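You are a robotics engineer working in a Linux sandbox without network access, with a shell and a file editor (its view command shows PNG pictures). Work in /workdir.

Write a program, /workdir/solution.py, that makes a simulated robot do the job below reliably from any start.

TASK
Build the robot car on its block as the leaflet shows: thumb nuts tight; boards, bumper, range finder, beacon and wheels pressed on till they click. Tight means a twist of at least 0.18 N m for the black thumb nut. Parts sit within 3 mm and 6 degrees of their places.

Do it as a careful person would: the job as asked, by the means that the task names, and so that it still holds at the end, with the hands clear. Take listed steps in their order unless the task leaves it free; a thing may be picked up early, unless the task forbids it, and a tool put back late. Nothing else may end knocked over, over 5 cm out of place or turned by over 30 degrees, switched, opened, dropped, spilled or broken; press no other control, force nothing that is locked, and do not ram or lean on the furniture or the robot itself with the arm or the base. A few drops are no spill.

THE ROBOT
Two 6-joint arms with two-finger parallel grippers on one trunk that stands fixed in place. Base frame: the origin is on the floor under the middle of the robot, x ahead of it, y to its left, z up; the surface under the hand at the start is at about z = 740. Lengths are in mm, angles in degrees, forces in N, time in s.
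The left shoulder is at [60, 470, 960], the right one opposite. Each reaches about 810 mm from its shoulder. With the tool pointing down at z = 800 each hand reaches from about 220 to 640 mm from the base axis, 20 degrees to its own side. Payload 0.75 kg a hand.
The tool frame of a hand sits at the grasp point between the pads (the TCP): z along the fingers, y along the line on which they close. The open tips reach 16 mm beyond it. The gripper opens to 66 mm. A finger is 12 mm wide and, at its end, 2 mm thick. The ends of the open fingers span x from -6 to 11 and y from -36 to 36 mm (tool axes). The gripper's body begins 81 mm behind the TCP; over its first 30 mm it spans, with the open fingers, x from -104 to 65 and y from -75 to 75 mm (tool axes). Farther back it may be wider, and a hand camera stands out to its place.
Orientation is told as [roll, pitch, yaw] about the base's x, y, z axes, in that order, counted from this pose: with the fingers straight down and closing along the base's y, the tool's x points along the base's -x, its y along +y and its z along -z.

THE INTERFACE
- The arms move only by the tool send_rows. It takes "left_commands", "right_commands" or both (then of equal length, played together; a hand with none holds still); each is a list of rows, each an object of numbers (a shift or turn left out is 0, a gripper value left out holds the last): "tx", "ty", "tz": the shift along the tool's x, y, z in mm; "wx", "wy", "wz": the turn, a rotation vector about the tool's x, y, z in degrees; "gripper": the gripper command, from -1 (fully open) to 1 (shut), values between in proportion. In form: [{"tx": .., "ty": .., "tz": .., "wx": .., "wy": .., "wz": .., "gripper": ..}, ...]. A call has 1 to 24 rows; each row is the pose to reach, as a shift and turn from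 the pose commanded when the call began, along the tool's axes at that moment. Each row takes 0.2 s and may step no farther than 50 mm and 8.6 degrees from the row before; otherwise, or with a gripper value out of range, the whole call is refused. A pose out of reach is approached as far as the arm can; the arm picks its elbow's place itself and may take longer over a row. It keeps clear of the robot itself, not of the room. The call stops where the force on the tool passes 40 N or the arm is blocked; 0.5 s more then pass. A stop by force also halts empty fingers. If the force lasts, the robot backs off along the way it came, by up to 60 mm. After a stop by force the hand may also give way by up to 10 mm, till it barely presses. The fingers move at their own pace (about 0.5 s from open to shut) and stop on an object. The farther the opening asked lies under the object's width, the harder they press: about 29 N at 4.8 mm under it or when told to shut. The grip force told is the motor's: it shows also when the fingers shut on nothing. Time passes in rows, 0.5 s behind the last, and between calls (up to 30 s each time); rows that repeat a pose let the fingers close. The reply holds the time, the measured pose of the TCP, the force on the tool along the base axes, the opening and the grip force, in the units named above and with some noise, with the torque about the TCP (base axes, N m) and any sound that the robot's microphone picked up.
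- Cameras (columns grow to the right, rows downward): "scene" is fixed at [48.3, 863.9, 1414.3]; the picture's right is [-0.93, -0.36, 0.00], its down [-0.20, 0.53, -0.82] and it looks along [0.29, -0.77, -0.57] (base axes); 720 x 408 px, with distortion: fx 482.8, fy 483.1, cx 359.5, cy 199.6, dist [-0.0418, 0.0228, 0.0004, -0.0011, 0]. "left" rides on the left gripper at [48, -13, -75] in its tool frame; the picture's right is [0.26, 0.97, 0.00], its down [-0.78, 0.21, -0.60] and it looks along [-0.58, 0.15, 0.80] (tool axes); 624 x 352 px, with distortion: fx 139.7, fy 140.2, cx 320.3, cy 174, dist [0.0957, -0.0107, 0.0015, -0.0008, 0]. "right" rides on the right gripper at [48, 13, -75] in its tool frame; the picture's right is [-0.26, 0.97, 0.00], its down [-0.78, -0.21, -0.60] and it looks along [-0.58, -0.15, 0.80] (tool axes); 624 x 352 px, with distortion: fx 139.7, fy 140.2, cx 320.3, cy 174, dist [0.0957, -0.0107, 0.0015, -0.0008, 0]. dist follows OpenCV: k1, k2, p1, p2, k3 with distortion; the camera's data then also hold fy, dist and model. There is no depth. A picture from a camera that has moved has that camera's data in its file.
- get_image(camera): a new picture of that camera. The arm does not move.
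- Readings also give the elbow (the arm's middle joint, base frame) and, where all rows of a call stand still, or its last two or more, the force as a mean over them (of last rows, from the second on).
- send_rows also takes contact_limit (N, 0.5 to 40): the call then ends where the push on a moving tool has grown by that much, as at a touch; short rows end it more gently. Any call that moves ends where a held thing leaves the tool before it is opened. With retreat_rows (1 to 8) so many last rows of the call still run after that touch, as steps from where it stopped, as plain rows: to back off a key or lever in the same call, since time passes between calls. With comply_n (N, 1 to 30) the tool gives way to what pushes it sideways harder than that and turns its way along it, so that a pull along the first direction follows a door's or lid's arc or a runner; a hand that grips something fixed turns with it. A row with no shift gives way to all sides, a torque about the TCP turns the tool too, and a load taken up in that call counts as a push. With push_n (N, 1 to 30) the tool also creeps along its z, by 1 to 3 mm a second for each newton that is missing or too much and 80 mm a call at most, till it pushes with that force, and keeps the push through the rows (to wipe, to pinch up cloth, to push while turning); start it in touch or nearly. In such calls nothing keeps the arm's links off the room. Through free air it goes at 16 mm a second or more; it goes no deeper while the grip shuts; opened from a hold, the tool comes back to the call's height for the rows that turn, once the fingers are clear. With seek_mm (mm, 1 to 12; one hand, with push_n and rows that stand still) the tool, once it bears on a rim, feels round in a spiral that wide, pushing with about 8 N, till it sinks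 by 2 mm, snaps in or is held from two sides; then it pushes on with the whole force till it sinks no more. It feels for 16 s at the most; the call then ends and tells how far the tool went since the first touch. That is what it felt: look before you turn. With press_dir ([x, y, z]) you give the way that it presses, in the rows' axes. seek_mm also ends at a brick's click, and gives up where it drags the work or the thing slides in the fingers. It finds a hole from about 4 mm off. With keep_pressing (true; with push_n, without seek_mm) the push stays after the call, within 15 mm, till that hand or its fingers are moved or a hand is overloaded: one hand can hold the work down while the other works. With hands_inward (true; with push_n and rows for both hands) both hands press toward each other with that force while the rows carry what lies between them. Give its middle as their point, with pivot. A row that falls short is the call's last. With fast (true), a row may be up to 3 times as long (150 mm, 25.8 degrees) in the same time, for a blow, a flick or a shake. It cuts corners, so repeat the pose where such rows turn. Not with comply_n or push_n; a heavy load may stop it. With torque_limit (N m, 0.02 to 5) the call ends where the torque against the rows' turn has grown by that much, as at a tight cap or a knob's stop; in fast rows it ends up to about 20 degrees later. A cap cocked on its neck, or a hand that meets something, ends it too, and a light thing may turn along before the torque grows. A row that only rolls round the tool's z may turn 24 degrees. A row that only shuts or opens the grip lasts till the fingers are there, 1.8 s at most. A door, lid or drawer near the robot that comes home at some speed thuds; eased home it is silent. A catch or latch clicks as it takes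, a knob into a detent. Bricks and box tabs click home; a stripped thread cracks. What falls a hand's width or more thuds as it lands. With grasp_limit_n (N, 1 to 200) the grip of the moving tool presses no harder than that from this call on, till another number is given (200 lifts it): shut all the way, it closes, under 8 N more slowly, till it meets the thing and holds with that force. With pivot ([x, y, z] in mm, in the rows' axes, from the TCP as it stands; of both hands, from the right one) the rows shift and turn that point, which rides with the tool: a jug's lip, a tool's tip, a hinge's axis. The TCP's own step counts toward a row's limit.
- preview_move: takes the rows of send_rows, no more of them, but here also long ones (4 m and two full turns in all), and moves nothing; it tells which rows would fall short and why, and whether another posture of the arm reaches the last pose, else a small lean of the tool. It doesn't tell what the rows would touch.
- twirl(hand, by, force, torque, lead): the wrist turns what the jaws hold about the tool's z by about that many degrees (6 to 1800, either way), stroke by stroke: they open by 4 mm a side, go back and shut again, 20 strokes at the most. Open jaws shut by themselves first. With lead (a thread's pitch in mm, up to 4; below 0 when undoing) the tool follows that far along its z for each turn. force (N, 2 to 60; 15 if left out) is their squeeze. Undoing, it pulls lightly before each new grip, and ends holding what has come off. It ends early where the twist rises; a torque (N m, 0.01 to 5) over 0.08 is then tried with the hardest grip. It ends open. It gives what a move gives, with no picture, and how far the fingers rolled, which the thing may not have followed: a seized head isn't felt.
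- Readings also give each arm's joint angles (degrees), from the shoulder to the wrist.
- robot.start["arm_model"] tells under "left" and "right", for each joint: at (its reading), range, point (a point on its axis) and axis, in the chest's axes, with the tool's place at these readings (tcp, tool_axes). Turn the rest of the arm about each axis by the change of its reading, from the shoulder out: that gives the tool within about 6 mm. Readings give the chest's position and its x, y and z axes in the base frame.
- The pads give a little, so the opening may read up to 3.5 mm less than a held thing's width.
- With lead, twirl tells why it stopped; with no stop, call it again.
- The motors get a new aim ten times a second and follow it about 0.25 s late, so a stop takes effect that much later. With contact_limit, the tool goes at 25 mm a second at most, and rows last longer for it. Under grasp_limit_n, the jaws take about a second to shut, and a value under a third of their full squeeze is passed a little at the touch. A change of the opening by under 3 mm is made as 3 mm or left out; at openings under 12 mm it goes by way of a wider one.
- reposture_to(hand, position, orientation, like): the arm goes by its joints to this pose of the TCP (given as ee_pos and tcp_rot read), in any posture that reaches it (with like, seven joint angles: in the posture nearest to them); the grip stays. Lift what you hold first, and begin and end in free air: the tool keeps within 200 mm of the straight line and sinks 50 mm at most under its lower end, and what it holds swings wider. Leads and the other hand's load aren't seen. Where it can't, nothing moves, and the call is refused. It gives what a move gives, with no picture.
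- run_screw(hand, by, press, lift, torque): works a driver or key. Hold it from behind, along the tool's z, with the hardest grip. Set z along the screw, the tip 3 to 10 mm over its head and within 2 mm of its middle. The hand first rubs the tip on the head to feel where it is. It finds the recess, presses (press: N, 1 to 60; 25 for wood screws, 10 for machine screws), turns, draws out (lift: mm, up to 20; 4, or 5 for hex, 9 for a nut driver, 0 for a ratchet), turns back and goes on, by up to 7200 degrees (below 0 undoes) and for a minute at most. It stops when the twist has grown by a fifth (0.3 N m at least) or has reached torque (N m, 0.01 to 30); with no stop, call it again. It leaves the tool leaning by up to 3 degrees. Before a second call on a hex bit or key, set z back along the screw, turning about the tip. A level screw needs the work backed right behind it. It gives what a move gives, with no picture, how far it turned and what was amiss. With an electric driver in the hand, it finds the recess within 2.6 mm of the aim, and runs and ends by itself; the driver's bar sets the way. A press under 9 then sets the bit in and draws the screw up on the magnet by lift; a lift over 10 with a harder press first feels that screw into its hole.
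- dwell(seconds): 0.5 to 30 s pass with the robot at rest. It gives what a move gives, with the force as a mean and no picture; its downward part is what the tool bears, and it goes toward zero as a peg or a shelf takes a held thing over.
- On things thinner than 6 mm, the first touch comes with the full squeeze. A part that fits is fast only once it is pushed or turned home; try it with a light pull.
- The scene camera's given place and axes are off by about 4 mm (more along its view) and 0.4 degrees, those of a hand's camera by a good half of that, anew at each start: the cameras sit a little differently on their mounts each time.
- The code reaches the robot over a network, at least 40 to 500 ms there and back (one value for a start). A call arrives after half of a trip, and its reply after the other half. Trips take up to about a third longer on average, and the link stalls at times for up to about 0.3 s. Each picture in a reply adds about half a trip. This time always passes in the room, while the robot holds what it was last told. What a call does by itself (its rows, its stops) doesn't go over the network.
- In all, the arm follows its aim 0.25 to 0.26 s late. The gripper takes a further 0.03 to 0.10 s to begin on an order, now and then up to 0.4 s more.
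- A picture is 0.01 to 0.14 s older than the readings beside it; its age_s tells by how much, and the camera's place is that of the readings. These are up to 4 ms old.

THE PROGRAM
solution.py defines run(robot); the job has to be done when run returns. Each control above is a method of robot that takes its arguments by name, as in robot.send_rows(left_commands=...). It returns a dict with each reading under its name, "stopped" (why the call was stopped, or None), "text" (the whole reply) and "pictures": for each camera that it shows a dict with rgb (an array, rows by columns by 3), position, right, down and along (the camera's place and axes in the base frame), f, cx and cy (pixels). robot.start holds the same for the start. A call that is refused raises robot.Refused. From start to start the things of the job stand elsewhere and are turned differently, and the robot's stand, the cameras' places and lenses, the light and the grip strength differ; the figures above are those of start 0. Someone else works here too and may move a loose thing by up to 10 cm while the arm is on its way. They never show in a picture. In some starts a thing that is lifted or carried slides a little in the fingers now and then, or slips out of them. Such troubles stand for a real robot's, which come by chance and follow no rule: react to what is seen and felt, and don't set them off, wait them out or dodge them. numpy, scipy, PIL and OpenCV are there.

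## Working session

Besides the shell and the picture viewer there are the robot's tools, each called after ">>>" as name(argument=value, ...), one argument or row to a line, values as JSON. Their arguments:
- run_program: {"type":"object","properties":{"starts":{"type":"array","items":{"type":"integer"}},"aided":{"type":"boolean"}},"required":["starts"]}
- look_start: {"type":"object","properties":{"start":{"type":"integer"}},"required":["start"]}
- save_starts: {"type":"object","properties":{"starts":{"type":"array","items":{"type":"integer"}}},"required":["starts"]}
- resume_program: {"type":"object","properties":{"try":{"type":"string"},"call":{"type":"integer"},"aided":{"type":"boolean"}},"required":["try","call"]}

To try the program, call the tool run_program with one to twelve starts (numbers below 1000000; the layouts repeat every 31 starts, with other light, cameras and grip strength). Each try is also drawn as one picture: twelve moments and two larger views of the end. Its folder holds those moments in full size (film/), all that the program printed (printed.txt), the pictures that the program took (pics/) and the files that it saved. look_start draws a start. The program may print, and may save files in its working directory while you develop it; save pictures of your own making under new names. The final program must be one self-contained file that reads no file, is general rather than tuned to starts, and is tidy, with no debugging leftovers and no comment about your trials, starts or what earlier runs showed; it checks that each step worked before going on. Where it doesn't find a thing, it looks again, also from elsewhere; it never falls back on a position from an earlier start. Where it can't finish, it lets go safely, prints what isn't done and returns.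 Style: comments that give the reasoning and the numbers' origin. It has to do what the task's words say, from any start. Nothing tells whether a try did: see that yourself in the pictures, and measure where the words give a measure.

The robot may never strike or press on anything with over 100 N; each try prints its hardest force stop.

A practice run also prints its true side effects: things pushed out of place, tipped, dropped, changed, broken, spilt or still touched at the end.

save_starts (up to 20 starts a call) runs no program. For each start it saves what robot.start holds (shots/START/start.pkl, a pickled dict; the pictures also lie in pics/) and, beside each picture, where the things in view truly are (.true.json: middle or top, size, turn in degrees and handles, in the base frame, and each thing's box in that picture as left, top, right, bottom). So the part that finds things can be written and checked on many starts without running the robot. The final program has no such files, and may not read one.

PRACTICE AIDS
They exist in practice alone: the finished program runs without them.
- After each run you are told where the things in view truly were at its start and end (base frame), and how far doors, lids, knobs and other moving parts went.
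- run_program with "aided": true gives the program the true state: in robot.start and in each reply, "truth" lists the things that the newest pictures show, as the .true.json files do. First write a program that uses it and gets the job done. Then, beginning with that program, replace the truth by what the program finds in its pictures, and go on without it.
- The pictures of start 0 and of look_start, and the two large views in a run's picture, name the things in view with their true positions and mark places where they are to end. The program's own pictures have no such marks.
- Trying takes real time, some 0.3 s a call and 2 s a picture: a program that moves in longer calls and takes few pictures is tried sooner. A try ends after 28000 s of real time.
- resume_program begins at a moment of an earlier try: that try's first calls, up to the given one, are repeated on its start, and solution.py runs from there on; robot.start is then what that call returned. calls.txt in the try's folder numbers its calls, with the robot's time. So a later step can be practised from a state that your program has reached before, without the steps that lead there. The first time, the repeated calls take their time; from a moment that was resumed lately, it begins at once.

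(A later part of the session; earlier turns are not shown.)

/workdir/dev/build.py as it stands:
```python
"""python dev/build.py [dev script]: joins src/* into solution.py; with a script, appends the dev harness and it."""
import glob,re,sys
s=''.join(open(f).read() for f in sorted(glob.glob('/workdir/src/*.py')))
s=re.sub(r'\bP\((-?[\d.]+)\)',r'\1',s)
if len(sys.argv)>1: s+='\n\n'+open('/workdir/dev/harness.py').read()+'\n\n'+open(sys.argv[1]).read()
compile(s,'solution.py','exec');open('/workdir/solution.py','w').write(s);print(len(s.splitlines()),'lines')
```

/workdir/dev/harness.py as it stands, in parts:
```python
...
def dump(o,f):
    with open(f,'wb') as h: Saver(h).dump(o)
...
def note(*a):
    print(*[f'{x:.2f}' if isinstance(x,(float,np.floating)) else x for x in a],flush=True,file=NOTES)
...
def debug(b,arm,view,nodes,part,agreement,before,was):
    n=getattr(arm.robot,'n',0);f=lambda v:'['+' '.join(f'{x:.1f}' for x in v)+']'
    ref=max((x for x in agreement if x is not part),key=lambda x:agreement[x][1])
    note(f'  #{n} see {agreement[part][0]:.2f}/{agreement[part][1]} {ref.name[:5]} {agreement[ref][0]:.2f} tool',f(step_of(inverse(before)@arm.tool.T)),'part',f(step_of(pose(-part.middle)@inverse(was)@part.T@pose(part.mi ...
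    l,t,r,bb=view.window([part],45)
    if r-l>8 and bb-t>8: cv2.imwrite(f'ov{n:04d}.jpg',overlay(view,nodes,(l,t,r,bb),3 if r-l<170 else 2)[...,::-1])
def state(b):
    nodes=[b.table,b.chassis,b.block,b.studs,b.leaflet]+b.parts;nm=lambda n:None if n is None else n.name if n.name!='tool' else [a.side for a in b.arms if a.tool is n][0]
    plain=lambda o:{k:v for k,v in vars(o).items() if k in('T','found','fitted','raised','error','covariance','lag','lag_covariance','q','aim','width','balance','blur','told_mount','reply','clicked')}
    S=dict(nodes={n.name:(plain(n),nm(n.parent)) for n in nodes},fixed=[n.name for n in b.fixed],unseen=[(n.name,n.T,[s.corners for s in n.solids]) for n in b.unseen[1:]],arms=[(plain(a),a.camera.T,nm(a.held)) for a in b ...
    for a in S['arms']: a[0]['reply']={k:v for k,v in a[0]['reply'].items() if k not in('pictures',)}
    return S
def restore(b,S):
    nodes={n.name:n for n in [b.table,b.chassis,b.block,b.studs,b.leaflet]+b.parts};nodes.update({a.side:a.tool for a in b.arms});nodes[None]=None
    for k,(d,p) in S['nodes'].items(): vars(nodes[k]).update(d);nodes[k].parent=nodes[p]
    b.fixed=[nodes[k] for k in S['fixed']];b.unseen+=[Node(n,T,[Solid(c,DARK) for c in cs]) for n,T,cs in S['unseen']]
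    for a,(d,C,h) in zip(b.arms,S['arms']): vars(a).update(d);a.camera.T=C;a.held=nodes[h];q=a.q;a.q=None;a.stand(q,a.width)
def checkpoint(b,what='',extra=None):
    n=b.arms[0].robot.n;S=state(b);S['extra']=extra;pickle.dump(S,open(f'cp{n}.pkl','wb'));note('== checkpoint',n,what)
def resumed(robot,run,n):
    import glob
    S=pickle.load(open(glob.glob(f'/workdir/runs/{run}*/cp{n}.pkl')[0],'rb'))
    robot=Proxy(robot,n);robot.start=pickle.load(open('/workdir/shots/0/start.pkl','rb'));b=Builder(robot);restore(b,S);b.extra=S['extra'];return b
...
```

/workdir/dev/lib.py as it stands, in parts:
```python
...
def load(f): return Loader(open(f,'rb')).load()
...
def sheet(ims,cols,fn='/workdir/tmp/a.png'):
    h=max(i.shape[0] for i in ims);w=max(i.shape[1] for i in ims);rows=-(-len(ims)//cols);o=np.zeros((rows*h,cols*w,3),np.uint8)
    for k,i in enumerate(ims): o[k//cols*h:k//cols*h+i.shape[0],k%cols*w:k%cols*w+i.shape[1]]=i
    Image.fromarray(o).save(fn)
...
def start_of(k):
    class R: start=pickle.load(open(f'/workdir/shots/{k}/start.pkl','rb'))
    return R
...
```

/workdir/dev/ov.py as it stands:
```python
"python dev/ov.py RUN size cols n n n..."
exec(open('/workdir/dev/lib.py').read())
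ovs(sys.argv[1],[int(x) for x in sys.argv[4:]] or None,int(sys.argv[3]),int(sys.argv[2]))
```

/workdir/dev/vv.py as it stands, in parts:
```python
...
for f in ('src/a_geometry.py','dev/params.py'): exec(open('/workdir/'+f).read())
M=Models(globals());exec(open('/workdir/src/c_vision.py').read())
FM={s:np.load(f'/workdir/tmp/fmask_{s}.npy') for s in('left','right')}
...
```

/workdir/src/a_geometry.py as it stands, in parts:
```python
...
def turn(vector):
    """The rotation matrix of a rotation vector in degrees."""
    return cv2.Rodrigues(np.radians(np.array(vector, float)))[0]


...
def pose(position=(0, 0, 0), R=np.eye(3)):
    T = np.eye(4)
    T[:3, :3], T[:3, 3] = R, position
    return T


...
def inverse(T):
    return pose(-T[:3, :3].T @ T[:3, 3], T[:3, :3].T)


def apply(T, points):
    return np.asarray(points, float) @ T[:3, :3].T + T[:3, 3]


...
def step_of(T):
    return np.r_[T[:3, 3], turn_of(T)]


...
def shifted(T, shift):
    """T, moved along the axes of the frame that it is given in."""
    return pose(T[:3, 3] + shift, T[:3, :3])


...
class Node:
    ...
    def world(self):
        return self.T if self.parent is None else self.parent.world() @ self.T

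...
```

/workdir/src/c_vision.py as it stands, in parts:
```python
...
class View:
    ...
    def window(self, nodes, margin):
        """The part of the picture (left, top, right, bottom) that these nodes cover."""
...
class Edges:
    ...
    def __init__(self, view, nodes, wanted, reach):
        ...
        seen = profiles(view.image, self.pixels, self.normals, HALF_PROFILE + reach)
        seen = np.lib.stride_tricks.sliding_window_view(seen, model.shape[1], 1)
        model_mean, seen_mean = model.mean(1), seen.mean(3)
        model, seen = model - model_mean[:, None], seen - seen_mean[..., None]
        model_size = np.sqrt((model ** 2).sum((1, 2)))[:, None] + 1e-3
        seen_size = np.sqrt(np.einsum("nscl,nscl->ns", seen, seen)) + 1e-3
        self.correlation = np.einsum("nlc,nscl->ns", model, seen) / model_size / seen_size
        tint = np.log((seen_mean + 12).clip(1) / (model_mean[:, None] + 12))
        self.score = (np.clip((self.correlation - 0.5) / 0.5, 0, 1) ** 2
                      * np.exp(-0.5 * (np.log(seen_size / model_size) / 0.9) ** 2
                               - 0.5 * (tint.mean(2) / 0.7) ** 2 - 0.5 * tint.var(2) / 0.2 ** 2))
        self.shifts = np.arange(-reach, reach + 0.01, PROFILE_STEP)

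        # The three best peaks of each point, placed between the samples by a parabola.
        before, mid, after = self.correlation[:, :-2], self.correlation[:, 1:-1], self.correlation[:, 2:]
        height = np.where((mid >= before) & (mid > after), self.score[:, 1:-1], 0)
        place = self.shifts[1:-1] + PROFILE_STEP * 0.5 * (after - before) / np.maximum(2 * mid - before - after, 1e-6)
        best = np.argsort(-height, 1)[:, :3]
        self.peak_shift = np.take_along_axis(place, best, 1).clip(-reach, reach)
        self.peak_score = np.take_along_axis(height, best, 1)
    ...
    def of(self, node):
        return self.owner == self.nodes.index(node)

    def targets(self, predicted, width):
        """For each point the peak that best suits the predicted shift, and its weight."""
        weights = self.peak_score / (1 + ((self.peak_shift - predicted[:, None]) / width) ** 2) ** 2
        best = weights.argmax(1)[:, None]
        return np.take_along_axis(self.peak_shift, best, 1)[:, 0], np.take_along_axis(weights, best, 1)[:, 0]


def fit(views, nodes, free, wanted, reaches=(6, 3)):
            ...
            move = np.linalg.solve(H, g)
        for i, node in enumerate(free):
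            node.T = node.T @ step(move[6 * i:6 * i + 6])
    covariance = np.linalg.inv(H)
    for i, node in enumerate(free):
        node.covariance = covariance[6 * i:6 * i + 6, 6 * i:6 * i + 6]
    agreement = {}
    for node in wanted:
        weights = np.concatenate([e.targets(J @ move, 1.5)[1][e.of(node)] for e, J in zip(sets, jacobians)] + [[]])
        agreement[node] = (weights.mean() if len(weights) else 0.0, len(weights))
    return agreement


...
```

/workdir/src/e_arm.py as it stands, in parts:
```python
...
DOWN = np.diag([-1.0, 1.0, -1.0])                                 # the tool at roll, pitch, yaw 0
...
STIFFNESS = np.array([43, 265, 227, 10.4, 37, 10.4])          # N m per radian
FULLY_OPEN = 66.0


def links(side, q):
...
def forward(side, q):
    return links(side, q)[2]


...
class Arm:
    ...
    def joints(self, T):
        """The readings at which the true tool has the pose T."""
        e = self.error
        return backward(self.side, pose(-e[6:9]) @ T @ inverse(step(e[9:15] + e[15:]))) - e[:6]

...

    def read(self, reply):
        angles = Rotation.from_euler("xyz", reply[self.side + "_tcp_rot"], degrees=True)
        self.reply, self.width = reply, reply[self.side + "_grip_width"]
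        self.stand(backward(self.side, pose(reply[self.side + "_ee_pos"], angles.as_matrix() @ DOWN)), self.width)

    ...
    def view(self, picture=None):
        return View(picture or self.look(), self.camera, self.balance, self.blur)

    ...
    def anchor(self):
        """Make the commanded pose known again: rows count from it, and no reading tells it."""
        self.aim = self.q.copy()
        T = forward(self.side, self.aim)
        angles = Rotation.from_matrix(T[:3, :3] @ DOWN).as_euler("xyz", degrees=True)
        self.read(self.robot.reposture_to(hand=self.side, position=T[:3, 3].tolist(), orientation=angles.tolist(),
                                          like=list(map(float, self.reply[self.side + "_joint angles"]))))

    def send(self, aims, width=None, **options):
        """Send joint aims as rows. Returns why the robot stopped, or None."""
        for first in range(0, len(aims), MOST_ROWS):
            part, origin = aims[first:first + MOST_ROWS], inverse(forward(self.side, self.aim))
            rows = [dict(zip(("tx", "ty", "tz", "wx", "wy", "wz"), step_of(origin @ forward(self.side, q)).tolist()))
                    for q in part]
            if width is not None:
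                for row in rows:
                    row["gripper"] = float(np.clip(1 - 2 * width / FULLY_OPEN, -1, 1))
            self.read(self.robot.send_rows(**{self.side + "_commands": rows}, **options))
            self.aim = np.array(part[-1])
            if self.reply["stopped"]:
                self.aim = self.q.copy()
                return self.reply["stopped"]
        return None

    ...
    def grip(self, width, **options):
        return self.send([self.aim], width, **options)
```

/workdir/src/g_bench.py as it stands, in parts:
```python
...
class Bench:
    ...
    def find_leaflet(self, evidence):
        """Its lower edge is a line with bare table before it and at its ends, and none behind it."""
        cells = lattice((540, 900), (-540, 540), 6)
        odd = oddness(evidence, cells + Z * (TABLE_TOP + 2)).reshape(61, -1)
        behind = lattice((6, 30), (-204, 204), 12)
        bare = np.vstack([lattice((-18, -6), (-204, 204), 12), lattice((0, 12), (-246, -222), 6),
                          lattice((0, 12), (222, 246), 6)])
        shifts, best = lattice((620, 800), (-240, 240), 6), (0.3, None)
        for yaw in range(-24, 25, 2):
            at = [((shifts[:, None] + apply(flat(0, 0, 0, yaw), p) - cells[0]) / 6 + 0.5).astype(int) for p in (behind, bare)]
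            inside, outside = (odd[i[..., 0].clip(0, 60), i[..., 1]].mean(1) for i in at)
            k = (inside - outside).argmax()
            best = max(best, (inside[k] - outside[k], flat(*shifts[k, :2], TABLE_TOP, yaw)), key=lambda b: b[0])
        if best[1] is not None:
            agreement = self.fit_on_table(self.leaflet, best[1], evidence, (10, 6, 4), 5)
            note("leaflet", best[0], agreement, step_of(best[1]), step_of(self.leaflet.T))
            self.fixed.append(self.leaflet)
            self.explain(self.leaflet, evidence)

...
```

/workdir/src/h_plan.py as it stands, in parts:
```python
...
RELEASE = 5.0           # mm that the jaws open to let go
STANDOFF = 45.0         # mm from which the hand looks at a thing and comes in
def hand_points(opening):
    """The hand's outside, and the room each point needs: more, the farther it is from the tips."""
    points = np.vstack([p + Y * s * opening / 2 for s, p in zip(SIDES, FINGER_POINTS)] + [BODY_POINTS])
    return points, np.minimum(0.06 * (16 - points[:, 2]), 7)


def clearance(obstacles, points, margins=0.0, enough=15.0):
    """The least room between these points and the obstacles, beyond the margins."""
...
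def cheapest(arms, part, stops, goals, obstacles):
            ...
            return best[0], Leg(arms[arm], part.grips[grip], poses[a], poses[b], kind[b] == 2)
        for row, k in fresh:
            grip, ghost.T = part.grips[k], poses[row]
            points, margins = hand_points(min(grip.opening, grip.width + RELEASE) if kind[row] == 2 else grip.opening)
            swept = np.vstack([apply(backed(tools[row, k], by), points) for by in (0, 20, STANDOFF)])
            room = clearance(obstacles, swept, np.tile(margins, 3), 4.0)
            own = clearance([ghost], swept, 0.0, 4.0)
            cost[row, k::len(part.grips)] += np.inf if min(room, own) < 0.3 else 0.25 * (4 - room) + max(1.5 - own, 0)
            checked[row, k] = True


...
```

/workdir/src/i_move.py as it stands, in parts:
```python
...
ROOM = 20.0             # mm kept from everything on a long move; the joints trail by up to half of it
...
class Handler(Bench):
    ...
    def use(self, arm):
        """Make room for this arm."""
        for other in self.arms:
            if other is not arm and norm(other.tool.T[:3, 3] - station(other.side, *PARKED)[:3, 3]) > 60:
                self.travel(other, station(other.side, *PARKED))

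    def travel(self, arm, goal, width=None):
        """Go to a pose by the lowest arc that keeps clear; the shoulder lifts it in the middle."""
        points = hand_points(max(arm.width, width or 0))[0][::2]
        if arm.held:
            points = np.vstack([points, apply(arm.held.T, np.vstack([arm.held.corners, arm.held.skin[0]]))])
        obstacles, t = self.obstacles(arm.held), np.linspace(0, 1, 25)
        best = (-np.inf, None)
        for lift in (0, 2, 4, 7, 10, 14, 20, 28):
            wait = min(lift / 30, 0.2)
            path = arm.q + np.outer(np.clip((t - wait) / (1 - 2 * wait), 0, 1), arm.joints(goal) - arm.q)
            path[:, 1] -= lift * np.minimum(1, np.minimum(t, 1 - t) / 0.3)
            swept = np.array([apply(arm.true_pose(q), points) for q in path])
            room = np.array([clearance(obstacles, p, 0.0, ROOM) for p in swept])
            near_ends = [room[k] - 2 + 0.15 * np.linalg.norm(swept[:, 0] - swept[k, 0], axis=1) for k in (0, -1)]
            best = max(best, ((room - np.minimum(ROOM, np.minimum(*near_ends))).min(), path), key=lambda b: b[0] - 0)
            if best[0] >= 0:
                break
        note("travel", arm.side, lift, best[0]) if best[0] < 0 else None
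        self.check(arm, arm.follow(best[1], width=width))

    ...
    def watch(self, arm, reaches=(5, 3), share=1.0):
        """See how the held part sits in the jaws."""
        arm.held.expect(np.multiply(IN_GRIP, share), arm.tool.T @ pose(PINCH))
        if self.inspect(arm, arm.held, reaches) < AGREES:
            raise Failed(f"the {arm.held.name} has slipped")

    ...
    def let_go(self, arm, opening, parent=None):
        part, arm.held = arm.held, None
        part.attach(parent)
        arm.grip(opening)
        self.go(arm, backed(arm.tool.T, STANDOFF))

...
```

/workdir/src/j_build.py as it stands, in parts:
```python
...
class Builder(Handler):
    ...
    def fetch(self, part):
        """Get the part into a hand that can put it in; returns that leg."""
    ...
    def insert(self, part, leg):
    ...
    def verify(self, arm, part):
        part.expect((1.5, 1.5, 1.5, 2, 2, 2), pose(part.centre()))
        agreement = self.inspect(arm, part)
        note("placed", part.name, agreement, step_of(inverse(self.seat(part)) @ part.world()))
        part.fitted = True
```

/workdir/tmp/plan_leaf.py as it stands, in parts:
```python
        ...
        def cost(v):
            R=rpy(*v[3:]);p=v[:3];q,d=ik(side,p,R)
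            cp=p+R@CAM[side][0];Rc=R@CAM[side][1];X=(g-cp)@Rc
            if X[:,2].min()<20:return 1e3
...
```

View /workdir/tmp/a.png

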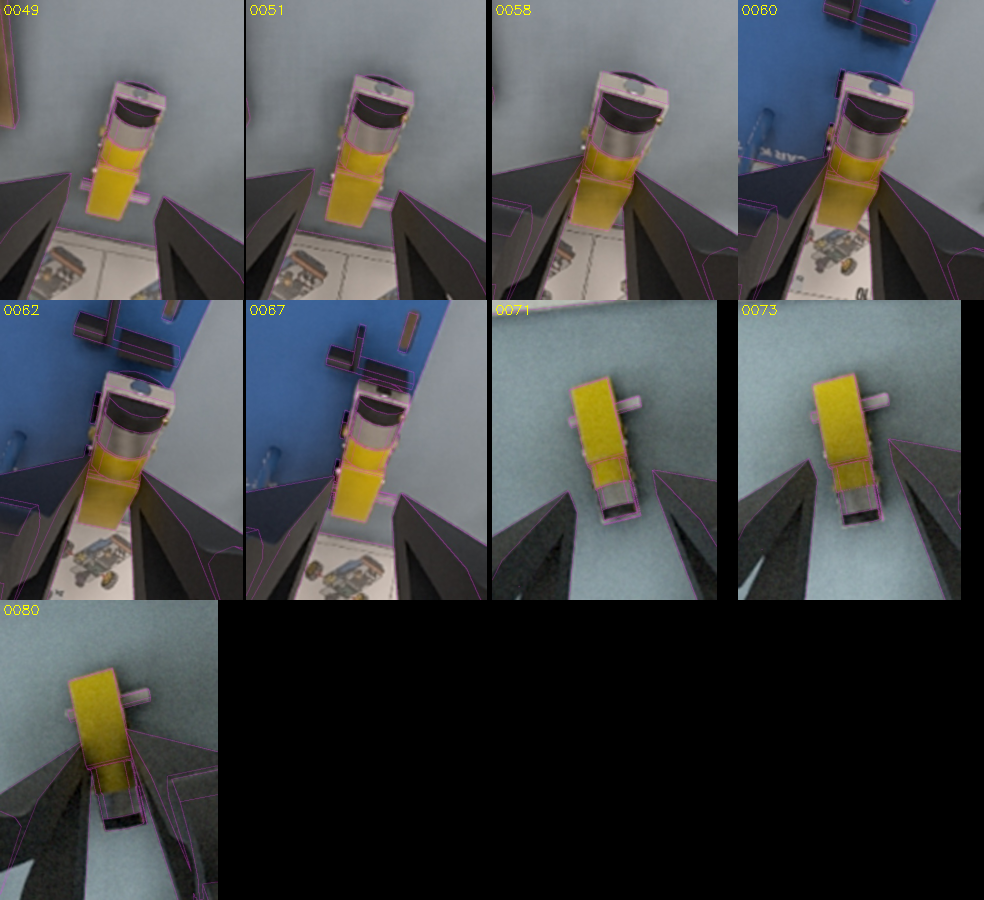

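```bash
cd /workdir && ls runs/013_start0/pics | tail -4; grep -A22 "#### 56 " runs/013_start0/log.txt | cut -c1-200; python - <<'E'
def sub(f,a,b,n=1):
    s=open(f).read();assert a in s,(f,a);open(f,'w').write(s.replace(a,b,n))
open('/workdir/dev/sub.py','w').write('''def sub(f,a,b,n=1):
    f='/workdir/'+f;s=open(f).read();assert a in s,(f,a);open(f,'w').write(s.replace(a,b,n))
''')
sub('src/c_vision.py','''        self.score = (np.clip((self.correlation - 0.5) / 0.5, 0, 1) ** 2
                      * np.exp(-0.5 * (np.log(seen_size / model_size) / 0.9) ** 2
                               - 0.5 * (tint.mean(2) / 0.7) ** 2 - 0.5 * tint.var(2) / 0.2 ** 2))
''','''        light = tint.mean(2)
        shade = np.clip(np.median(light), -0.7, 0.2)                  # the hand shades what is near it
        self.score = (np.clip((self.correlation - 0.5) / 0.5, 0, 1) ** 2
                      * np.exp(-0.5 * ((np.log(seen_size / model_size) - light) / 0.9) ** 2
                               - 0.5 * ((light - shade) / 0.7) ** 2 - 0.5 * tint.var(2) / 0.2 ** 2))
        self.strength = np.minimum(model_size[:, 0] / (model_mean.mean(1) + 12), 2.0)
''')
sub('src/c_vision.py','''        weights = np.concatenate([e.targets(J @ move, 1.5)[1][e.of(node)] for e, J in zip(sets, jacobians)] + [[]])
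        agreement[node] = (weights.mean() if len(weights) else 0.0, len(weights))
''','''        found, strength = np.hstack([np.array([e.targets(J @ move, 1.5)[1], e.strength])[:, e.of(node)]
                                     for e, J in zip(sets, jacobians)] + [np.zeros((2, 0))])
        agreement[node] = (found @ strength / (strength.sum() + 1e-9), len(found))
''')
sub('dev/harness.py','''    l,t,r,bb=view.window([part],45)
''','''    pickle.dump(dict(state(b),side=arm.side,part=part.name,image=view.image.astype(np.float16),extra=None),open(f'st{n}.pkl','wb'))
    l,t,r,bb=view.window([part],45)
''')
E
cat > tmp/x4.py <<'E'
def run(robot):
    b=resumed(robot,'013',67)
    for part in b.parts[1:4]:
        leg=b.fetch(part);b.insert(part,leg);b.let_go(leg.arm,leg.grip.width+RELEASE,b.chassis);b.verify(leg.arm,part);checkpoint(b,part.name)
E
sed -i 's/if self.inspect(arm, arm.held, reaches) < AGREES:/if self.inspect(arm, arm.held, reaches) < AGREES \/ 2:/' src/i_move.py
python dev/build.py tmp/x4.py
```

```text
095_right.json
095_right.png
103_right.json
103_right.png
#### 56 send_rows {'left_commands': 1} 
 time: 161.7
left_ee_pos: [639.9, 141.3, 769.7]
left_tcp_rot: [2.1, -26.5, -5.6]
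left_contact_force: [10.8, -6.8, 0.5]
left_mean force: [7.23, -5.07, -1.08]
left_wrist_torque: [0.26, 0.15, 0.07]
left_grip_width: 17.2
left_grip_force: 28.6
left_joint angles: [33.7, 67.0, 0.0, 37.3, -17.4, 54.3, 36.1]
left_elbow: [309.1, 304.0, 1023.0]
right_ee_pos: [292.4, -478.7, 1005.3]
right_tcp_rot: [4.3, -2.0, -5.2]
right_contact_force: [0.8, 0.3, -0.1]
right_mean force: [0.38, 0.15, -0.01]
right_wrist_torque: [0.03, -0.01, 0.02]
right_grip_width: 66.0
right_grip_force: 0.0
right_joint angles: [-5.9, -24.4, 0.0, 124.7, 4.4, 77.9, -1.7]
right_elbow: [-9.0, -463.0, 1258.3]
left joints allow a turn about the tool's z of: [210.0, -140.0]
chest position: [0.2, 0.1, 960.1]
chest axes: [[1.0, 0.0, 0.0], [0.0, 1.0, 0.0], [0.0, 0.0, 1.0]]
1676 lines
```

>>> resume_program(
  try="013_start0",
  call=67,
)

```text
start 0: the program crashed; ended at 217 s after 18 calls; force stops 0; side effects: none; picture: runs/014_start0/film.png
truly, at the start (base frame, mm): drive motor middle [639.0, 153.0, 751.0], turned 177.0 degrees; drive motor middle [642.0, -96.0, 751.0], turned 15.0 degrees; motor clamp middle [462.0, 391.0, 749.0], turned 33.0 degrees; cell pack middle [495.0, 210.0, 755.0], turned -124.0 degrees; short spacer middle [257.0, 252.0, 746.0], turned 70.0 degrees; long spacer middle [313.0, 29.0, 760.0], turned 120.0 degrees; car deck middle [513.0, -357.0, 771.0], turned -94.0 degrees; purple battery middle [457.0, 310.0, 763.0], turned -150.0 degrees; kit wheel middle [622.0, 246.0, 773.0], turned 86.0 degrees; kit wheel middle [579.0, -195.0, 773.0], turned 79.0 degrees; driver board middle [492.0, 471.0, 755.0], turned -84.0 degrees; bumper middle [604.0, 332.0, 750.0], turned 68.0 degrees; black thumb nut middle [251.0, -74.0, 747.0], turned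 -42.0 degrees; black thumb nut middle [498.0, -39.0, 747.0], turned 72.0 degrees; kit breadboard middle [478.0, -126.0, 745.0], turned -87.0 degrees; controller board middle [468.0, -232.0, 750.0], turned -30.0 degrees
truly, at the end (base frame, mm): drive motor middle [570.0, 96.0, 795.0], turned 145.0 degrees; drive motor middle [330.0, -37.0, 751.0], turned -16.0 degrees; motor clamp middle [462.0, 391.0, 749.0], turned 33.0 degrees; cell pack middle [495.0, 210.0, 755.0], turned -124.0 degrees; short spacer middle [257.0, 252.0, 746.0], turned 70.0 degrees; long spacer middle [313.0, 29.0, 760.0], turned 120.0 degrees; car deck middle [513.0, -357.0, 771.0], turned -94.0 degrees; purple battery middle [457.0, 310.0, 763.0], turned -150.0 degrees; kit wheel middle [622.0, 246.0, 773.0], turned 86.0 degrees; kit wheel middle [579.0, -195.0, 773.0], turned 79.0 degrees; driver board middle [492.0, 471.0, 755.0], turned -84.0 degrees; bumper middle [604.0, 332.0, 750.0], turned 68.0 degrees; black thumb nut middle [251.0, -74.0, 747.0], turned -42.0 degrees; black thumb nut middle [498.0, -39.0, 747.0], turned 72.0 degrees; kit breadboard middle [478.0, -126.0, 745.0], turned -87.0 degrees; controller board middle [468.0, -232.0, 750.0], turned -30.0 degrees
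Traceback (most recent call last):
  File "solution.py", line 1676, in run
    leg=b.fetch(part);b.insert(part,leg);b.let_go(leg.arm,leg.grip.width+RELEASE,b.chassis);b.verify(leg.arm,part);checkpoint(b,part.name)
  File "solution.py", line 1572, in fetch
    self.set_down(part, leg)
    ~~~~~~~~~~~~~^^^^^^^^^^^
  File "solution.py", line 1543, in set_down
    self.let_go(arm, leg.grip.opening)
    ~~~~~~~~~~~^^^^^^^^^^^^^^^^^^^^^^^
  File "solution.py", line 1536, in let_go
    self.go(arm, backed(arm.tool.T, STANDOFF))
    ~~~~~~~^^^^^^^^^^^^^^^^^^^^^^^^^^^^^^^^^^^
  File "solution.py", line 1486, in go
    self.check(arm, arm.follow(arm.line(goal), pace, free=free))
                    ~~~~~~~~~~^^^^^^^^^^^^^^^^^^^^^^^^^^^^^^^^^
  File "solution.py", line 971, in follow
    stopped = self.send(aims + aims[-1:], width)
  File "solution.py", line 943, in send
    self.read(self.robot.send_rows(**{self.side + "_commands": rows}, **options))
              ~~~~~~~~~~~~~~~~~~~~^^^^^^^^^^^^^^^^^^^^^^^^^^^^^^^^^^^^^^^^^^^^^^
  File "solution.py", line 1616, in call
    r=getattr(s.robot,name)(**kw);s.n+=1
Refused: row 1 steps farther than a row can; nothing moved
```

```bash
cd /workdir/runs/014_start0 && cat notes.txt; grep -E "^####|right_joint|right_ee|right_tcp|stop|right_grip_w" log.txt | tail -22 | cut -c1-160; tail -3 calls.txt; head -2 calls.txt
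```

```text
leg right motor right 13.41 False lean [36, 36] [ 4.  0. 14.]
  #71 see 0.38/145 chass 0.46 tool [0.5 -0.0 -0.1 -0.1 0.2 -0.1] part [0.2 1.2 -0.1 -0.0 0.0 0.7]
  #73 see 0.38/160 chass 0.41 tool [0.2 -0.1 -0.1 -0.1 -0.1 -0.1] part [-0.0 0.1 0.0 -0.0 -0.0 -0.4]
gripping right motor [-0.24  0.36  0.39]
width 17.20 18.20
  #80 see 0.31/189 chass 0.42 tool [-0.3 0.1 -0.0 -0.1 -0.0 -0.1] part [0.5 -0.3 -0.4 -0.4 0.2 1.9]
  #82 see 0.40/185 chass 0.57 tool [0.1 0.8 0.5 -0.2 -0.0 -0.0] part [-0.1 -0.2 -0.5 -0.4 -1.1 -0.5]
#### 79 send_rows {'right_commands': 5} 
right_ee_pos: [632.3, -104.9, 772.3]
right_tcp_rot: [-6.7, 33.5, -175.3]
right_grip_width: 17.2
right_joint angles: [35.6, 62.1, 0.0, 49.5, -17.6, 37.1, -140.0]
#### 80 get_image {'camera': 'right'} 
#### 81 send_rows {'right_commands': 15} 
right_ee_pos: [319.3, -39.4, 803.8]
right_tcp_rot: [-6.7, 31.0, 151.5]
right_grip_width: 17.2
right_joint angles: [71.0, 40.8, 0.0, 84.7, -37.8, 58.7, -61.1]
#### 82 get_image {'camera': 'right'} 
#### 83 send_rows {'right_commands': 9} 
right_ee_pos: [319.4, -39.4, 803.7]
right_tcp_rot: [-6.6, 31.0, 151.6]
right_grip_width: 17.2
right_joint angles: [71.0, 40.9, 0.0, 84.6, -37.8, 58.7, -61.2]
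#### 84 send_rows {'right_commands': 1} 
right_ee_pos: [319.5, -39.4, 803.7]
right_tcp_rot: [-6.6, 31.0, 151.7]
right_grip_width: 32.2
right_joint angles: [70.9, 40.9, 0.0, 84.6, -37.8, 58.7, -61.2]
82 213.5 s get_image
83 215.2 s send_rows
84 216.6 s send_rows
1 1.4 s reposture_to
2 2.6 s reposture_to
```

```bash
cd /workdir && grep -A30 "#### 83 " runs/014_start0/log.txt | grep -v "^left" | cut -c1-250 | head -16; python - <<'E'
exec(open('dev/lib.py').read())
class R: start=start_of(0).start
for n in (80,82):
    b=Builder(R);S=pickle.load(open(f'runs/014_start0/st{n}.pkl','rb'));restore(b,S);a=b.arms[0]
    print(a.q,a.aim,'\n',a.lag.T,'\n',a.error,'\n',step_of(a.tool.T)[:3],step_of(a.held.world()))
E
```

```text
#### 83 send_rows {'right_commands': 9} 
 time: 215.2
right_ee_pos: [319.4, -39.4, 803.7]
right_tcp_rot: [-6.6, 31.0, 151.6]
right_contact_force: [-3.1, -7.9, 9.4]
right_wrist_torque: [0.52, 1.16, 0.18]
right_grip_width: 17.2
right_grip_force: 28.9
right_joint angles: [71.0, 40.9, 0.0, 84.6, -37.8, 58.7, -61.2]
right_elbow: [139.1, -242.2, 1148.1]
right hand out of reach, approached as far as the arm can: row 2 (row 2: the arm would meet the robot's body; short by 7.0 mm and 1.0 degrees)
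right joints allow a turn about the tool's z of: [230.0, 0.0]
chest position: [0.2, 0.1, 960.1]
chest axes: [[1.0, 0.0, 0.0], [0.0, 1.0, 0.0], [0.0, 0.0, 1.0]]
#### 84 send_rows {'right_commands': 1} 
 time: 216.6
[  35.6    61.99   49.5   -17.4    37.38 -140.12] [  35.52   59.45   49.42  -17.54   37.13 -140.26] 
 [[-0.08 -1.58 -0.48  0.04 -0.11 -0.13]
 [ 0.09  0.73  0.39  0.03  0.18  0.1 ]] 
 [  1.5    0.28  -0.39  -4.75   1.28  -2.55 -10.46  18.6   -1.52   0.89  -0.11   0.63   0.06   0.04  -0.06  -0.06   0.07  -0.    -0.09   0.03  -0.1 ] 
 [617.85 -81.01 771.52] [623.54 -80.3  747.51  -1.13   1.46  15.31]
[ 70.93  40.78  84.66 -37.53  58.73 -61.25] [ 70.87  43.12  84.53 -38.12  58.82 -61.35] 
 [[-0.12  0.94 -0.52 -0.02 -0.09 -0.21]
 [ 0.08  1.18  0.39  0.05  0.19  0.06]] 
 [ 1.53  0.27 -0.29 -4.66  1.19 -2.56 -9.85 18.04 -0.87  0.78 -0.27  0.83 -0.02  0.09 -0.06 -0.05  0.29  0.24 -0.09  0.05  0.01] 
 [310.76 -16.51 809.53] [316.95 -17.72 785.14   2.69  -0.94 -17.62]
```

```bash
cd /workdir && python - <<'E'
exec(open('dev/lib.py').read())
sheet([cv2.resize(start_of(k).start['pictures']['scene']['rgb'],None,fx=.75,fy=.75,interpolation=cv2.INTER_AREA) for k in (5,7,9,15)],2)
E
grep -l "robot's body" runs/*/log.txt runs/*/printed.txt 2>/dev/null
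```

```text
runs/014_start0/log.txt
```

View /workdir/tmp/a.png

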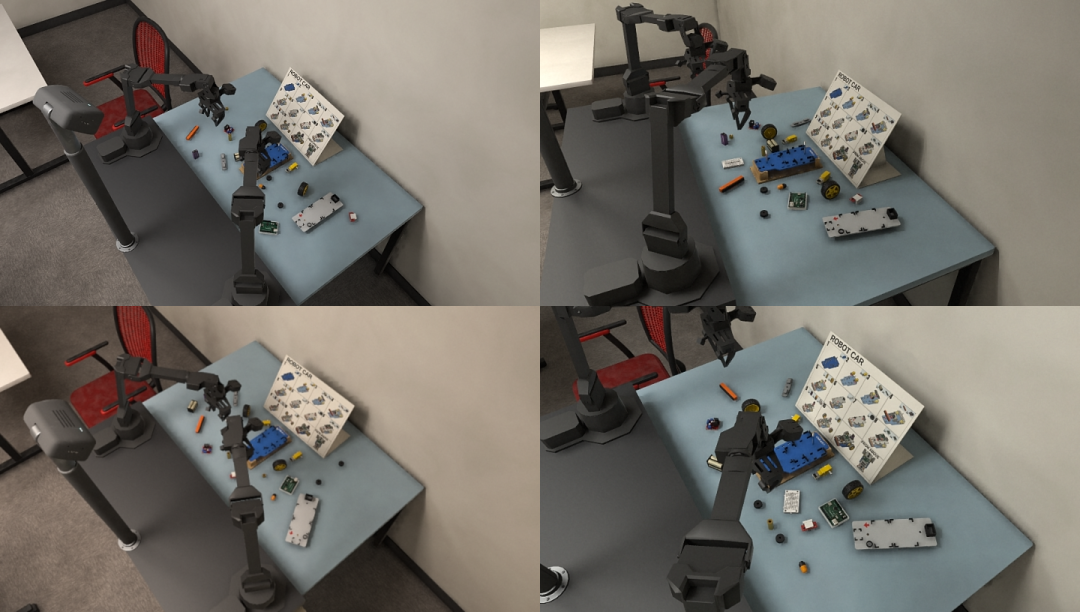

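```bash
cd /workdir && cat > tmp/x5.py <<'E'
def run(robot):
    b=resumed(robot,'013',67);a=b.arms[0];R=a.robot
    b.use(a)
    def ok(T):
        o=inverse(forward(a.side,a.aim));rows=[dict(zip(("tx","ty","tz","wx","wy","wz"),step_of(o@t).tolist())) for t in (shifted(T,(0,0,140)),T)]
        r=R.preview_move(right_commands=rows);ok.r=r
        return 'body' not in r['text']
    for y,z,lean,spin in ((-200,760,0,0),(-200,800,0,0),(-200,760,0,170),(-200,760,0,90),(-200,760,30,0),(-200,760,30,170),(-100,780,45,0),(-470,760,0,0),(-350,760,0,170)):
        lo,hi=120,420
        for i in range(7):
            x=(lo+hi)/2;T=pose((x,y,z),turn(Y*-lean)@DOWN@turn(Z*spin))
            lo,hi=(lo,x) if ok(T) else (x,hi)
        T=pose((hi,y,z),T[:3,:3]);P_=apply(T,hand_points(66)[0])
        note(y,z,lean,spin,'x',hi,[f'{h}:{P_[P_[:,2]<h][:,0].min():.0f}' for h in (835,850,870,890)])
    note({k:v for k,v in ok.r.items() if k!='pictures'})
    note([k for k in a.reply])
E
python dev/build.py tmp/x5.py
```

```text
1688 lines
```

>>> resume_program(
  try="013_start0",
  call=67,
)

```text
start 0: the program ran to its end; ended at 218 s after 64 calls; force stops 0; side effects: none; picture: runs/015_start0/film.png
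truly, at the start (base frame, mm): drive motor middle [639.0, 153.0, 751.0], turned 177.0 degrees; drive motor middle [642.0, -96.0, 751.0], turned 15.0 degrees; motor clamp middle [462.0, 391.0, 749.0], turned 33.0 degrees; cell pack middle [495.0, 210.0, 755.0], turned -124.0 degrees; short spacer middle [257.0, 252.0, 746.0], turned 70.0 degrees; long spacer middle [313.0, 29.0, 760.0], turned 120.0 degrees; car deck middle [513.0, -357.0, 771.0], turned -94.0 degrees; purple battery middle [457.0, 310.0, 763.0], turned -150.0 degrees; kit wheel middle [622.0, 246.0, 773.0], turned 86.0 degrees; kit wheel middle [579.0, -195.0, 773.0], turned 79.0 degrees; driver board middle [492.0, 471.0, 755.0], turned -84.0 degrees; bumper middle [604.0, 332.0, 750.0], turned 68.0 degrees; black thumb nut middle [251.0, -74.0, 747.0], turned -42.0 degrees; black thumb nut middle [498.0, -39.0, 747.0], turned 72.0 degrees; kit breadboard middle [478.0, -126.0, 745.0], turned -87.0 degrees; controller board middle [468.0, -232.0, 750.0], turned -30.0 degrees
truly, at the end (base frame, mm): drive motor middle [570.0, 96.0, 795.0], turned 145.0 degrees; drive motor middle [642.0, -96.0, 751.0], turned 15.0 degrees; motor clamp middle [462.0, 391.0, 749.0], turned 33.0 degrees; cell pack middle [495.0, 210.0, 755.0], turned -124.0 degrees; short spacer middle [257.0, 252.0, 746.0], turned 70.0 degrees; long spacer middle [313.0, 29.0, 760.0], turned 120.0 degrees; car deck middle [513.0, -357.0, 771.0], turned -94.0 degrees; purple battery middle [457.0, 310.0, 763.0], turned -150.0 degrees; kit wheel middle [622.0, 246.0, 773.0], turned 86.0 degrees; kit wheel middle [579.0, -195.0, 773.0], turned 79.0 degrees; driver board middle [492.0, 471.0, 755.0], turned -84.0 degrees; bumper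 middle [604.0, 332.0, 750.0], turned 68.0 degrees; black thumb nut middle [251.0, -74.0, 747.0], turned -42.0 degrees; black thumb nut middle [498.0, -39.0, 747.0], turned 72.0 degrees; kit breadboard middle [478.0, -126.0, 745.0], turned -87.0 degrees; controller board middle [468.0, -232.0, 750.0], turned -30.0 degrees
```

```bash
cd /workdir && cat runs/015*/notes.txt | cut -c1-900; grep -A3 "preview" runs/015*/log.txt | grep -v -E "^(####|--)" | sort | uniq -c | sort -rn | head -6 | cut -c1-300
```

```text
-200 760 0 0 x 237.19 ['835:171', '850:171', '870:171', '890:171']
-200 800 0 0 x 197.34 ['835:180', '850:171', '870:171', '890:131']
-200 760 0 170 x 122.34 ['835:84', '850:84', '870:14', '890:14']
-200 760 0 90 x 251.25 ['835:191', '850:176', '870:176', '890:176']
-200 760 30 0 x 277.03 ['835:164', '850:164', '870:164', '890:162']
-200 760 30 170 x 122.34 ['835:-39', '850:-39', '870:-39', '890:-39']
-100 780 45 0 x 284.06 ['835:159', '850:159', '870:149', '890:128']
-470 760 0 0 x 237.19 ['835:171', '850:171', '870:171', '890:171']
-350 760 0 170 x 122.34 ['835:84', '850:84', '870:14', '890:14']
{'stopped': None, 'text': 'right hand would fall short: row 1, 2 (row 1: joint 6 at its end (1 is at the shoulder); short by 56.0 mm and 38.0 degrees; no clear posture reaches the last pose from here)', 'right hand would fall short': 'row 1, 2 (row 1: joint 6 at its end (1 is at the shoulder); short by 56.0 mm and 38.0 degrees; no clear posture reaches the last pose from here)'}
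['stopped', 'text', 'time', 'left_ee_pos', 'left_tcp_rot', 'left_contact_force', 'left_wrist_torque', 'left_grip_width', 'left_grip_force', 'left_joint angles', 'left_elbow', 'right_ee_pos', 'right_tcp_rot', 'right_contact_force', 'right_wrist_torque', 'right_grip_width', 'right_grip_force', 'right_joint angles', 'right_elbow', "right joints allow a turn about the tool's z of", 'chest position', 'chest axes']
     25  every row is in reach
      3  right hand would fall short: row 2 (row 2: the arm would meet the robot's body; short by 4.0 mm and 0.0 degrees; no clear posture reaches the last pose from here; it does with the tool turned by [0.0, 15.0, 0.0] degrees about the base axes)
      2  right hand would fall short: row 2 (row 2: the arm would meet the robot's body; short by 4.0 mm and 0.0 degrees; no clear posture reaches the last pose from here; it does with the tool turned by [-11.0, 11.0, 0.0] degrees about the base axes)
      1  right hand would fall short: row 2 (row 2: the arm would meet the robot's body; short by 93.0 mm and 0.0 degrees; no clear posture reaches the last pose from here)
      1  right hand would fall short: row 2 (row 2: the arm would meet the robot's body; short by 9.0 mm and 0.0 degrees; no clear posture reaches the last pose from here; it does with the tool turned by [-11.0, 11.0, 0.0] degrees about the base axes)
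      1  right hand would fall short: row 2 (row 2: the arm would meet the robot's body; short by 84.0 mm and 0.0 degrees; no clear posture reaches the last pose from here; it does with the tool turned by [0.0, 30.0, 0.0] degrees about the base axes)
```

```bash
cd /workdir
python - <<'E'
exec(open('/workdir/dev/sub.py').read())
sub('src/e_arm.py','''            if self.reply["stopped"]:
                self.aim = self.q.copy()
                return self.reply["stopped"]
''','''            if stopped := self.reply["stopped"]:
                self.aim = self.q.copy()
                return stopped
            if "out of reach" in self.reply["text"]:
                self.anchor()
                return "out of reach"
''')
sub('src/e_arm.py','''    def read(self, reply):''','''    def over_platform(self, q, points):
        """How far these points of the tool keep from the arms' platform, as the robot reckons it."""
        return (apply(forward(self.side, q), points)[:, ::2] - PLATFORM).max(1).min()

    def read(self, reply):''')
sub('src/e_arm.py','''FULLY_OPEN = 66.0
''','''FULLY_OPEN = 66.0
PLATFORM = (182, 878)       # x and z of its front edge, with the room that preview_move asks for
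''')
sub('src/h_plan.py','''            checked[row, k] = True
''','''            for i, arm in enumerate(arms):
                if arm.over_platform(arm.joints(tools[row, k]), swept_back := np.vstack([points, points - Z * STANDOFF])) < 3:
                    cost[row, k + i * len(part.grips)] = np.inf
            checked[row, k] = True
''')
sub('src/h_plan.py','''swept_back := ''','')
sub('src/i_move.py','''            room = np.array([clearance(obstacles, p, 0.0, ROOM) for p in swept])
''','''            room = np.array([min(clearance(obstacles, p, 0.0, ROOM), arm.over_platform(q, points) + 8)
                             for p, q in zip(swept, path)])
''')
sub('src/i_move.py',"key=lambda b: b[0] - 0)","key=lambda b: b[0])")
E
python dev/build.py tmp/x4.py
```

```text
1688 lines
```

>>> resume_program(
  try="013_start0",
  call=67,
)

```text
start 0: the program crashed; ended at 313 s after 65 calls; force stops 0; side effects: kc pack is still touched; picture: runs/016_start0/film.png
truly, at the start (base frame, mm): drive motor middle [639.0, 153.0, 751.0], turned 177.0 degrees; drive motor middle [642.0, -96.0, 751.0], turned 15.0 degrees; motor clamp middle [462.0, 391.0, 749.0], turned 33.0 degrees; cell pack middle [495.0, 210.0, 755.0], turned -124.0 degrees; short spacer middle [257.0, 252.0, 746.0], turned 70.0 degrees; long spacer middle [313.0, 29.0, 760.0], turned 120.0 degrees; car deck middle [513.0, -357.0, 771.0], turned -94.0 degrees; purple battery middle [457.0, 310.0, 763.0], turned -150.0 degrees; kit wheel middle [622.0, 246.0, 773.0], turned 86.0 degrees; kit wheel middle [579.0, -195.0, 773.0], turned 79.0 degrees; driver board middle [492.0, 471.0, 755.0], turned -84.0 degrees; bumper middle [604.0, 332.0, 750.0], turned 68.0 degrees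; black thumb nut middle [251.0, -74.0, 747.0], turned -42.0 degrees; black thumb nut middle [498.0, -39.0, 747.0], turned 72.0 degrees; kit breadboard middle [478.0, -126.0, 745.0], turned -87.0 degrees; controller board middle [468.0, -232.0, 750.0], turned -30.0 degrees
truly, at the end (base frame, mm): drive motor middle [570.0, 95.0, 795.0], turned 110.0 degrees; drive motor middle [570.0, 4.0, 795.0], turned -65.0 degrees; motor clamp middle [462.0, 391.0, 749.0], turned 33.0 degrees; cell pack middle [482.0, 96.0, 801.0], turned -90.0 degrees; short spacer middle [257.0, 252.0, 746.0], turned 70.0 degrees; long spacer middle [313.0, 29.0, 760.0], turned 120.0 degrees; car deck middle [513.0, -357.0, 771.0], turned -94.0 degrees; purple battery middle [457.0, 310.0, 763.0], turned -150.0 degrees; kit wheel middle [622.0, 246.0, 773.0], turned 86.0 degrees; kit wheel middle [579.0, -195.0, 773.0], turned 79.0 degrees; driver board middle [492.0, 471.0, 755.0], turned -84.0 degrees; bumper middle [604.0, 332.0, 750.0], turned 68.0 degrees; black thumb nut middle [251.0, -74.0, 747.0], turned -42.0 degrees; black thumb nut middle [498.0, -39.0, 747.0], turned 72.0 degrees; kit breadboard middle [478.0, -126.0, 745.0], turned -87.0 degrees; controller board middle [468.0, -232.0, 750.0], turned -30.0 degrees
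Traceback (most recent call last):
  File "solution.py", line 1688, in run
    leg=b.fetch(part);b.insert(part,leg);b.let_go(leg.arm,leg.grip.width+RELEASE,b.chassis);b.verify(leg.arm,part);checkpoint(b,part.name)
                      ~~~~~~~~^^^^^^^^^^
  File "solution.py", line 1603, in insert
    self.go(arm, above(max(part.entry - 8, -2)), 0.1, free=False)
    ~~~~~~~^^^^^^^^^^^^^^^^^^^^^^^^^^^^^^^^^^^^^^^^^^^^^^^^^^^^^^
  File "solution.py", line 1498, in go
    self.check(arm, arm.follow(arm.line(goal), pace, free=free))
    ~~~~~~~~~~^^^^^^^^^^^^^^^^^^^^^^^^^^^^^^^^^^^^^^^^^^^^^^^^^^
  File "solution.py", line 1495, in check
    raise Failed(f"the {arm.side} arm was stopped ({stopped})")
<run_path>.Failed: the left arm was stopped (out of reach)
```

```bash
cd /workdir && cat runs/016*/notes.txt | cut -c1-200; python dev/ov.py 016 200 6
```

```text
leg right motor right 14.33 False lean [36, 36] [ 4.  0. 14.]
  #70 see 0.47/144 chass 0.38 tool [-0.8 -0.7 -0.3 0.1 -0.0 0.1] part [-0.8 0.6 -0.0 0.0 -0.0 -0.4]
  #72 see 0.39/198 block 0.34 tool [-0.1 -0.2 0.1 0.0 0.0 0.0] part [0.5 -0.2 -0.1 -0.0 -0.1 0.1]
gripping right motor [-0.31  0.26 -0.25]
width 17.20 18.20
  #76 see 0.41/211 block 0.33 tool [0.0 0.1 0.1 -0.0 0.0 -0.0] part [1.7 -0.0 -0.3 -0.1 -0.4 0.6]
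  #78 see 0.44/195 block 0.53 tool [0.7 0.2 -0.1 0.0 -0.0 0.1] part [0.5 0.0 0.0 0.5 -1.2 0.9]
  #82 see 0.42/143 block 0.47 tool [0.2 -0.4 -0.0 -0.0 -0.0 -0.0] part [-0.9 -1.9 -0.0 0.0 -0.0 -0.9]
leg right motor left 8.25 True lean [42, 42] [ 4.  0. 14.]
  #86 see 0.37/144 chass 0.62 tool [-0.3 -0.2 0.0 0.0 -0.0 0.0] part [0.3 0.6 0.0 -0.0 -0.0 1.2]
  #88 see 0.32/162 chass 0.31 tool [-0.1 -0.0 -0.1 -0.0 0.0 0.0] part [0.0 -0.4 -0.0 -0.0 -0.0 0.2]
gripping right motor [ 0.82  0.38 -0.62]
width 17.40 18.20
  #93 see 0.29/188 chass 0.26 tool [0.2 0.2 -0.3 -0.0 -0.0 -0.1] part [-1.0 0.2 0.3 0.0 0.7 0.9]
  #96 see 0.29/196 chass 0.29 tool [0.4 -0.1 0.1 0.0 -0.0 -0.0] part [0.3 0.1 0.5 0.4 -2.0 -0.1]
  #98 see 0.26/182 chass 0.27 tool [-0.1 0.0 -0.0 0.0 -0.0 -0.0] part [0.0 0.0 0.0 -0.0 -0.1 0.1]
hover [ 0.27 -0.09  9.83 -0.05  0.02 -0.02]
lowered [ 0.68 -0.73  7.15 -0.12 -0.5   0.26]
  #104 see 0.27/189 chass 0.27 tool [-0.2 -0.3 -0.1 -0.0 -0.0 0.0] part [-0.0 -0.0 0.1 0.0 -0.2 0.1]
hover [-0.17  0.03  9.82 -0.09  0.24 -0.21]
lowered [-0.65  0.47  1.25  0.08  0.22  0.17]
seated [-0.59  0.12  1.15 -0.13  0.13  0.38]
  #113 see 0.33/131 chass 0.31 tool [-0.3 -0.4 0.0 -0.0 -0.0 0.0] part [0.6 -0.3 -0.1 0.6 0.2 -0.4]
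placed right motor 0.33 [-0.05 -0.04  1.08  0.51  0.35 -0.  ]
== checkpoint 113 right motor
leg cell pack left 4.32 True lean [18, 18] [ 0.  0. 17.]
  #116 see 0.62/218 left  0.60 tool [0.4 0.1 0.1 -0.0 0.0 0.0] part [0.1 -0.0 0.0 -0.1 0.0 0.2]
  #118 see 0.55/268 block 0.00 tool [-0.0 0.0 -0.0 -0.0 0.1 -0.0] part [-0.3 0.0 0.0 -0.1 0.0 -0.4]
gripping cell pack [ 0.41  0.18 -0.54]
width 30.40 29.60
  #122 see 0.50/306 block 0.00 tool [0.0 0.0 0.0 0.0 0.0 0.0] part [-0.1 -0.3 -0.2 -0.6 0.8 -0.2]
  #124 see 0.42/299 chass 0.25 tool [-0.4 0.2 0.1 -0.0 -0.0 0.0] part [-0.0 0.1 0.2 0.5 -0.1 -0.1]
  #126 see 0.40/295 chass 0.25 tool [-0.2 0.5 -0.1 0.0 0.0 -0.0] part [0.0 0.1 -0.1 1.7 0.1 0.0]
hover [ 38.56 -47.78   1.18   1.32   2.34   0.38]
```

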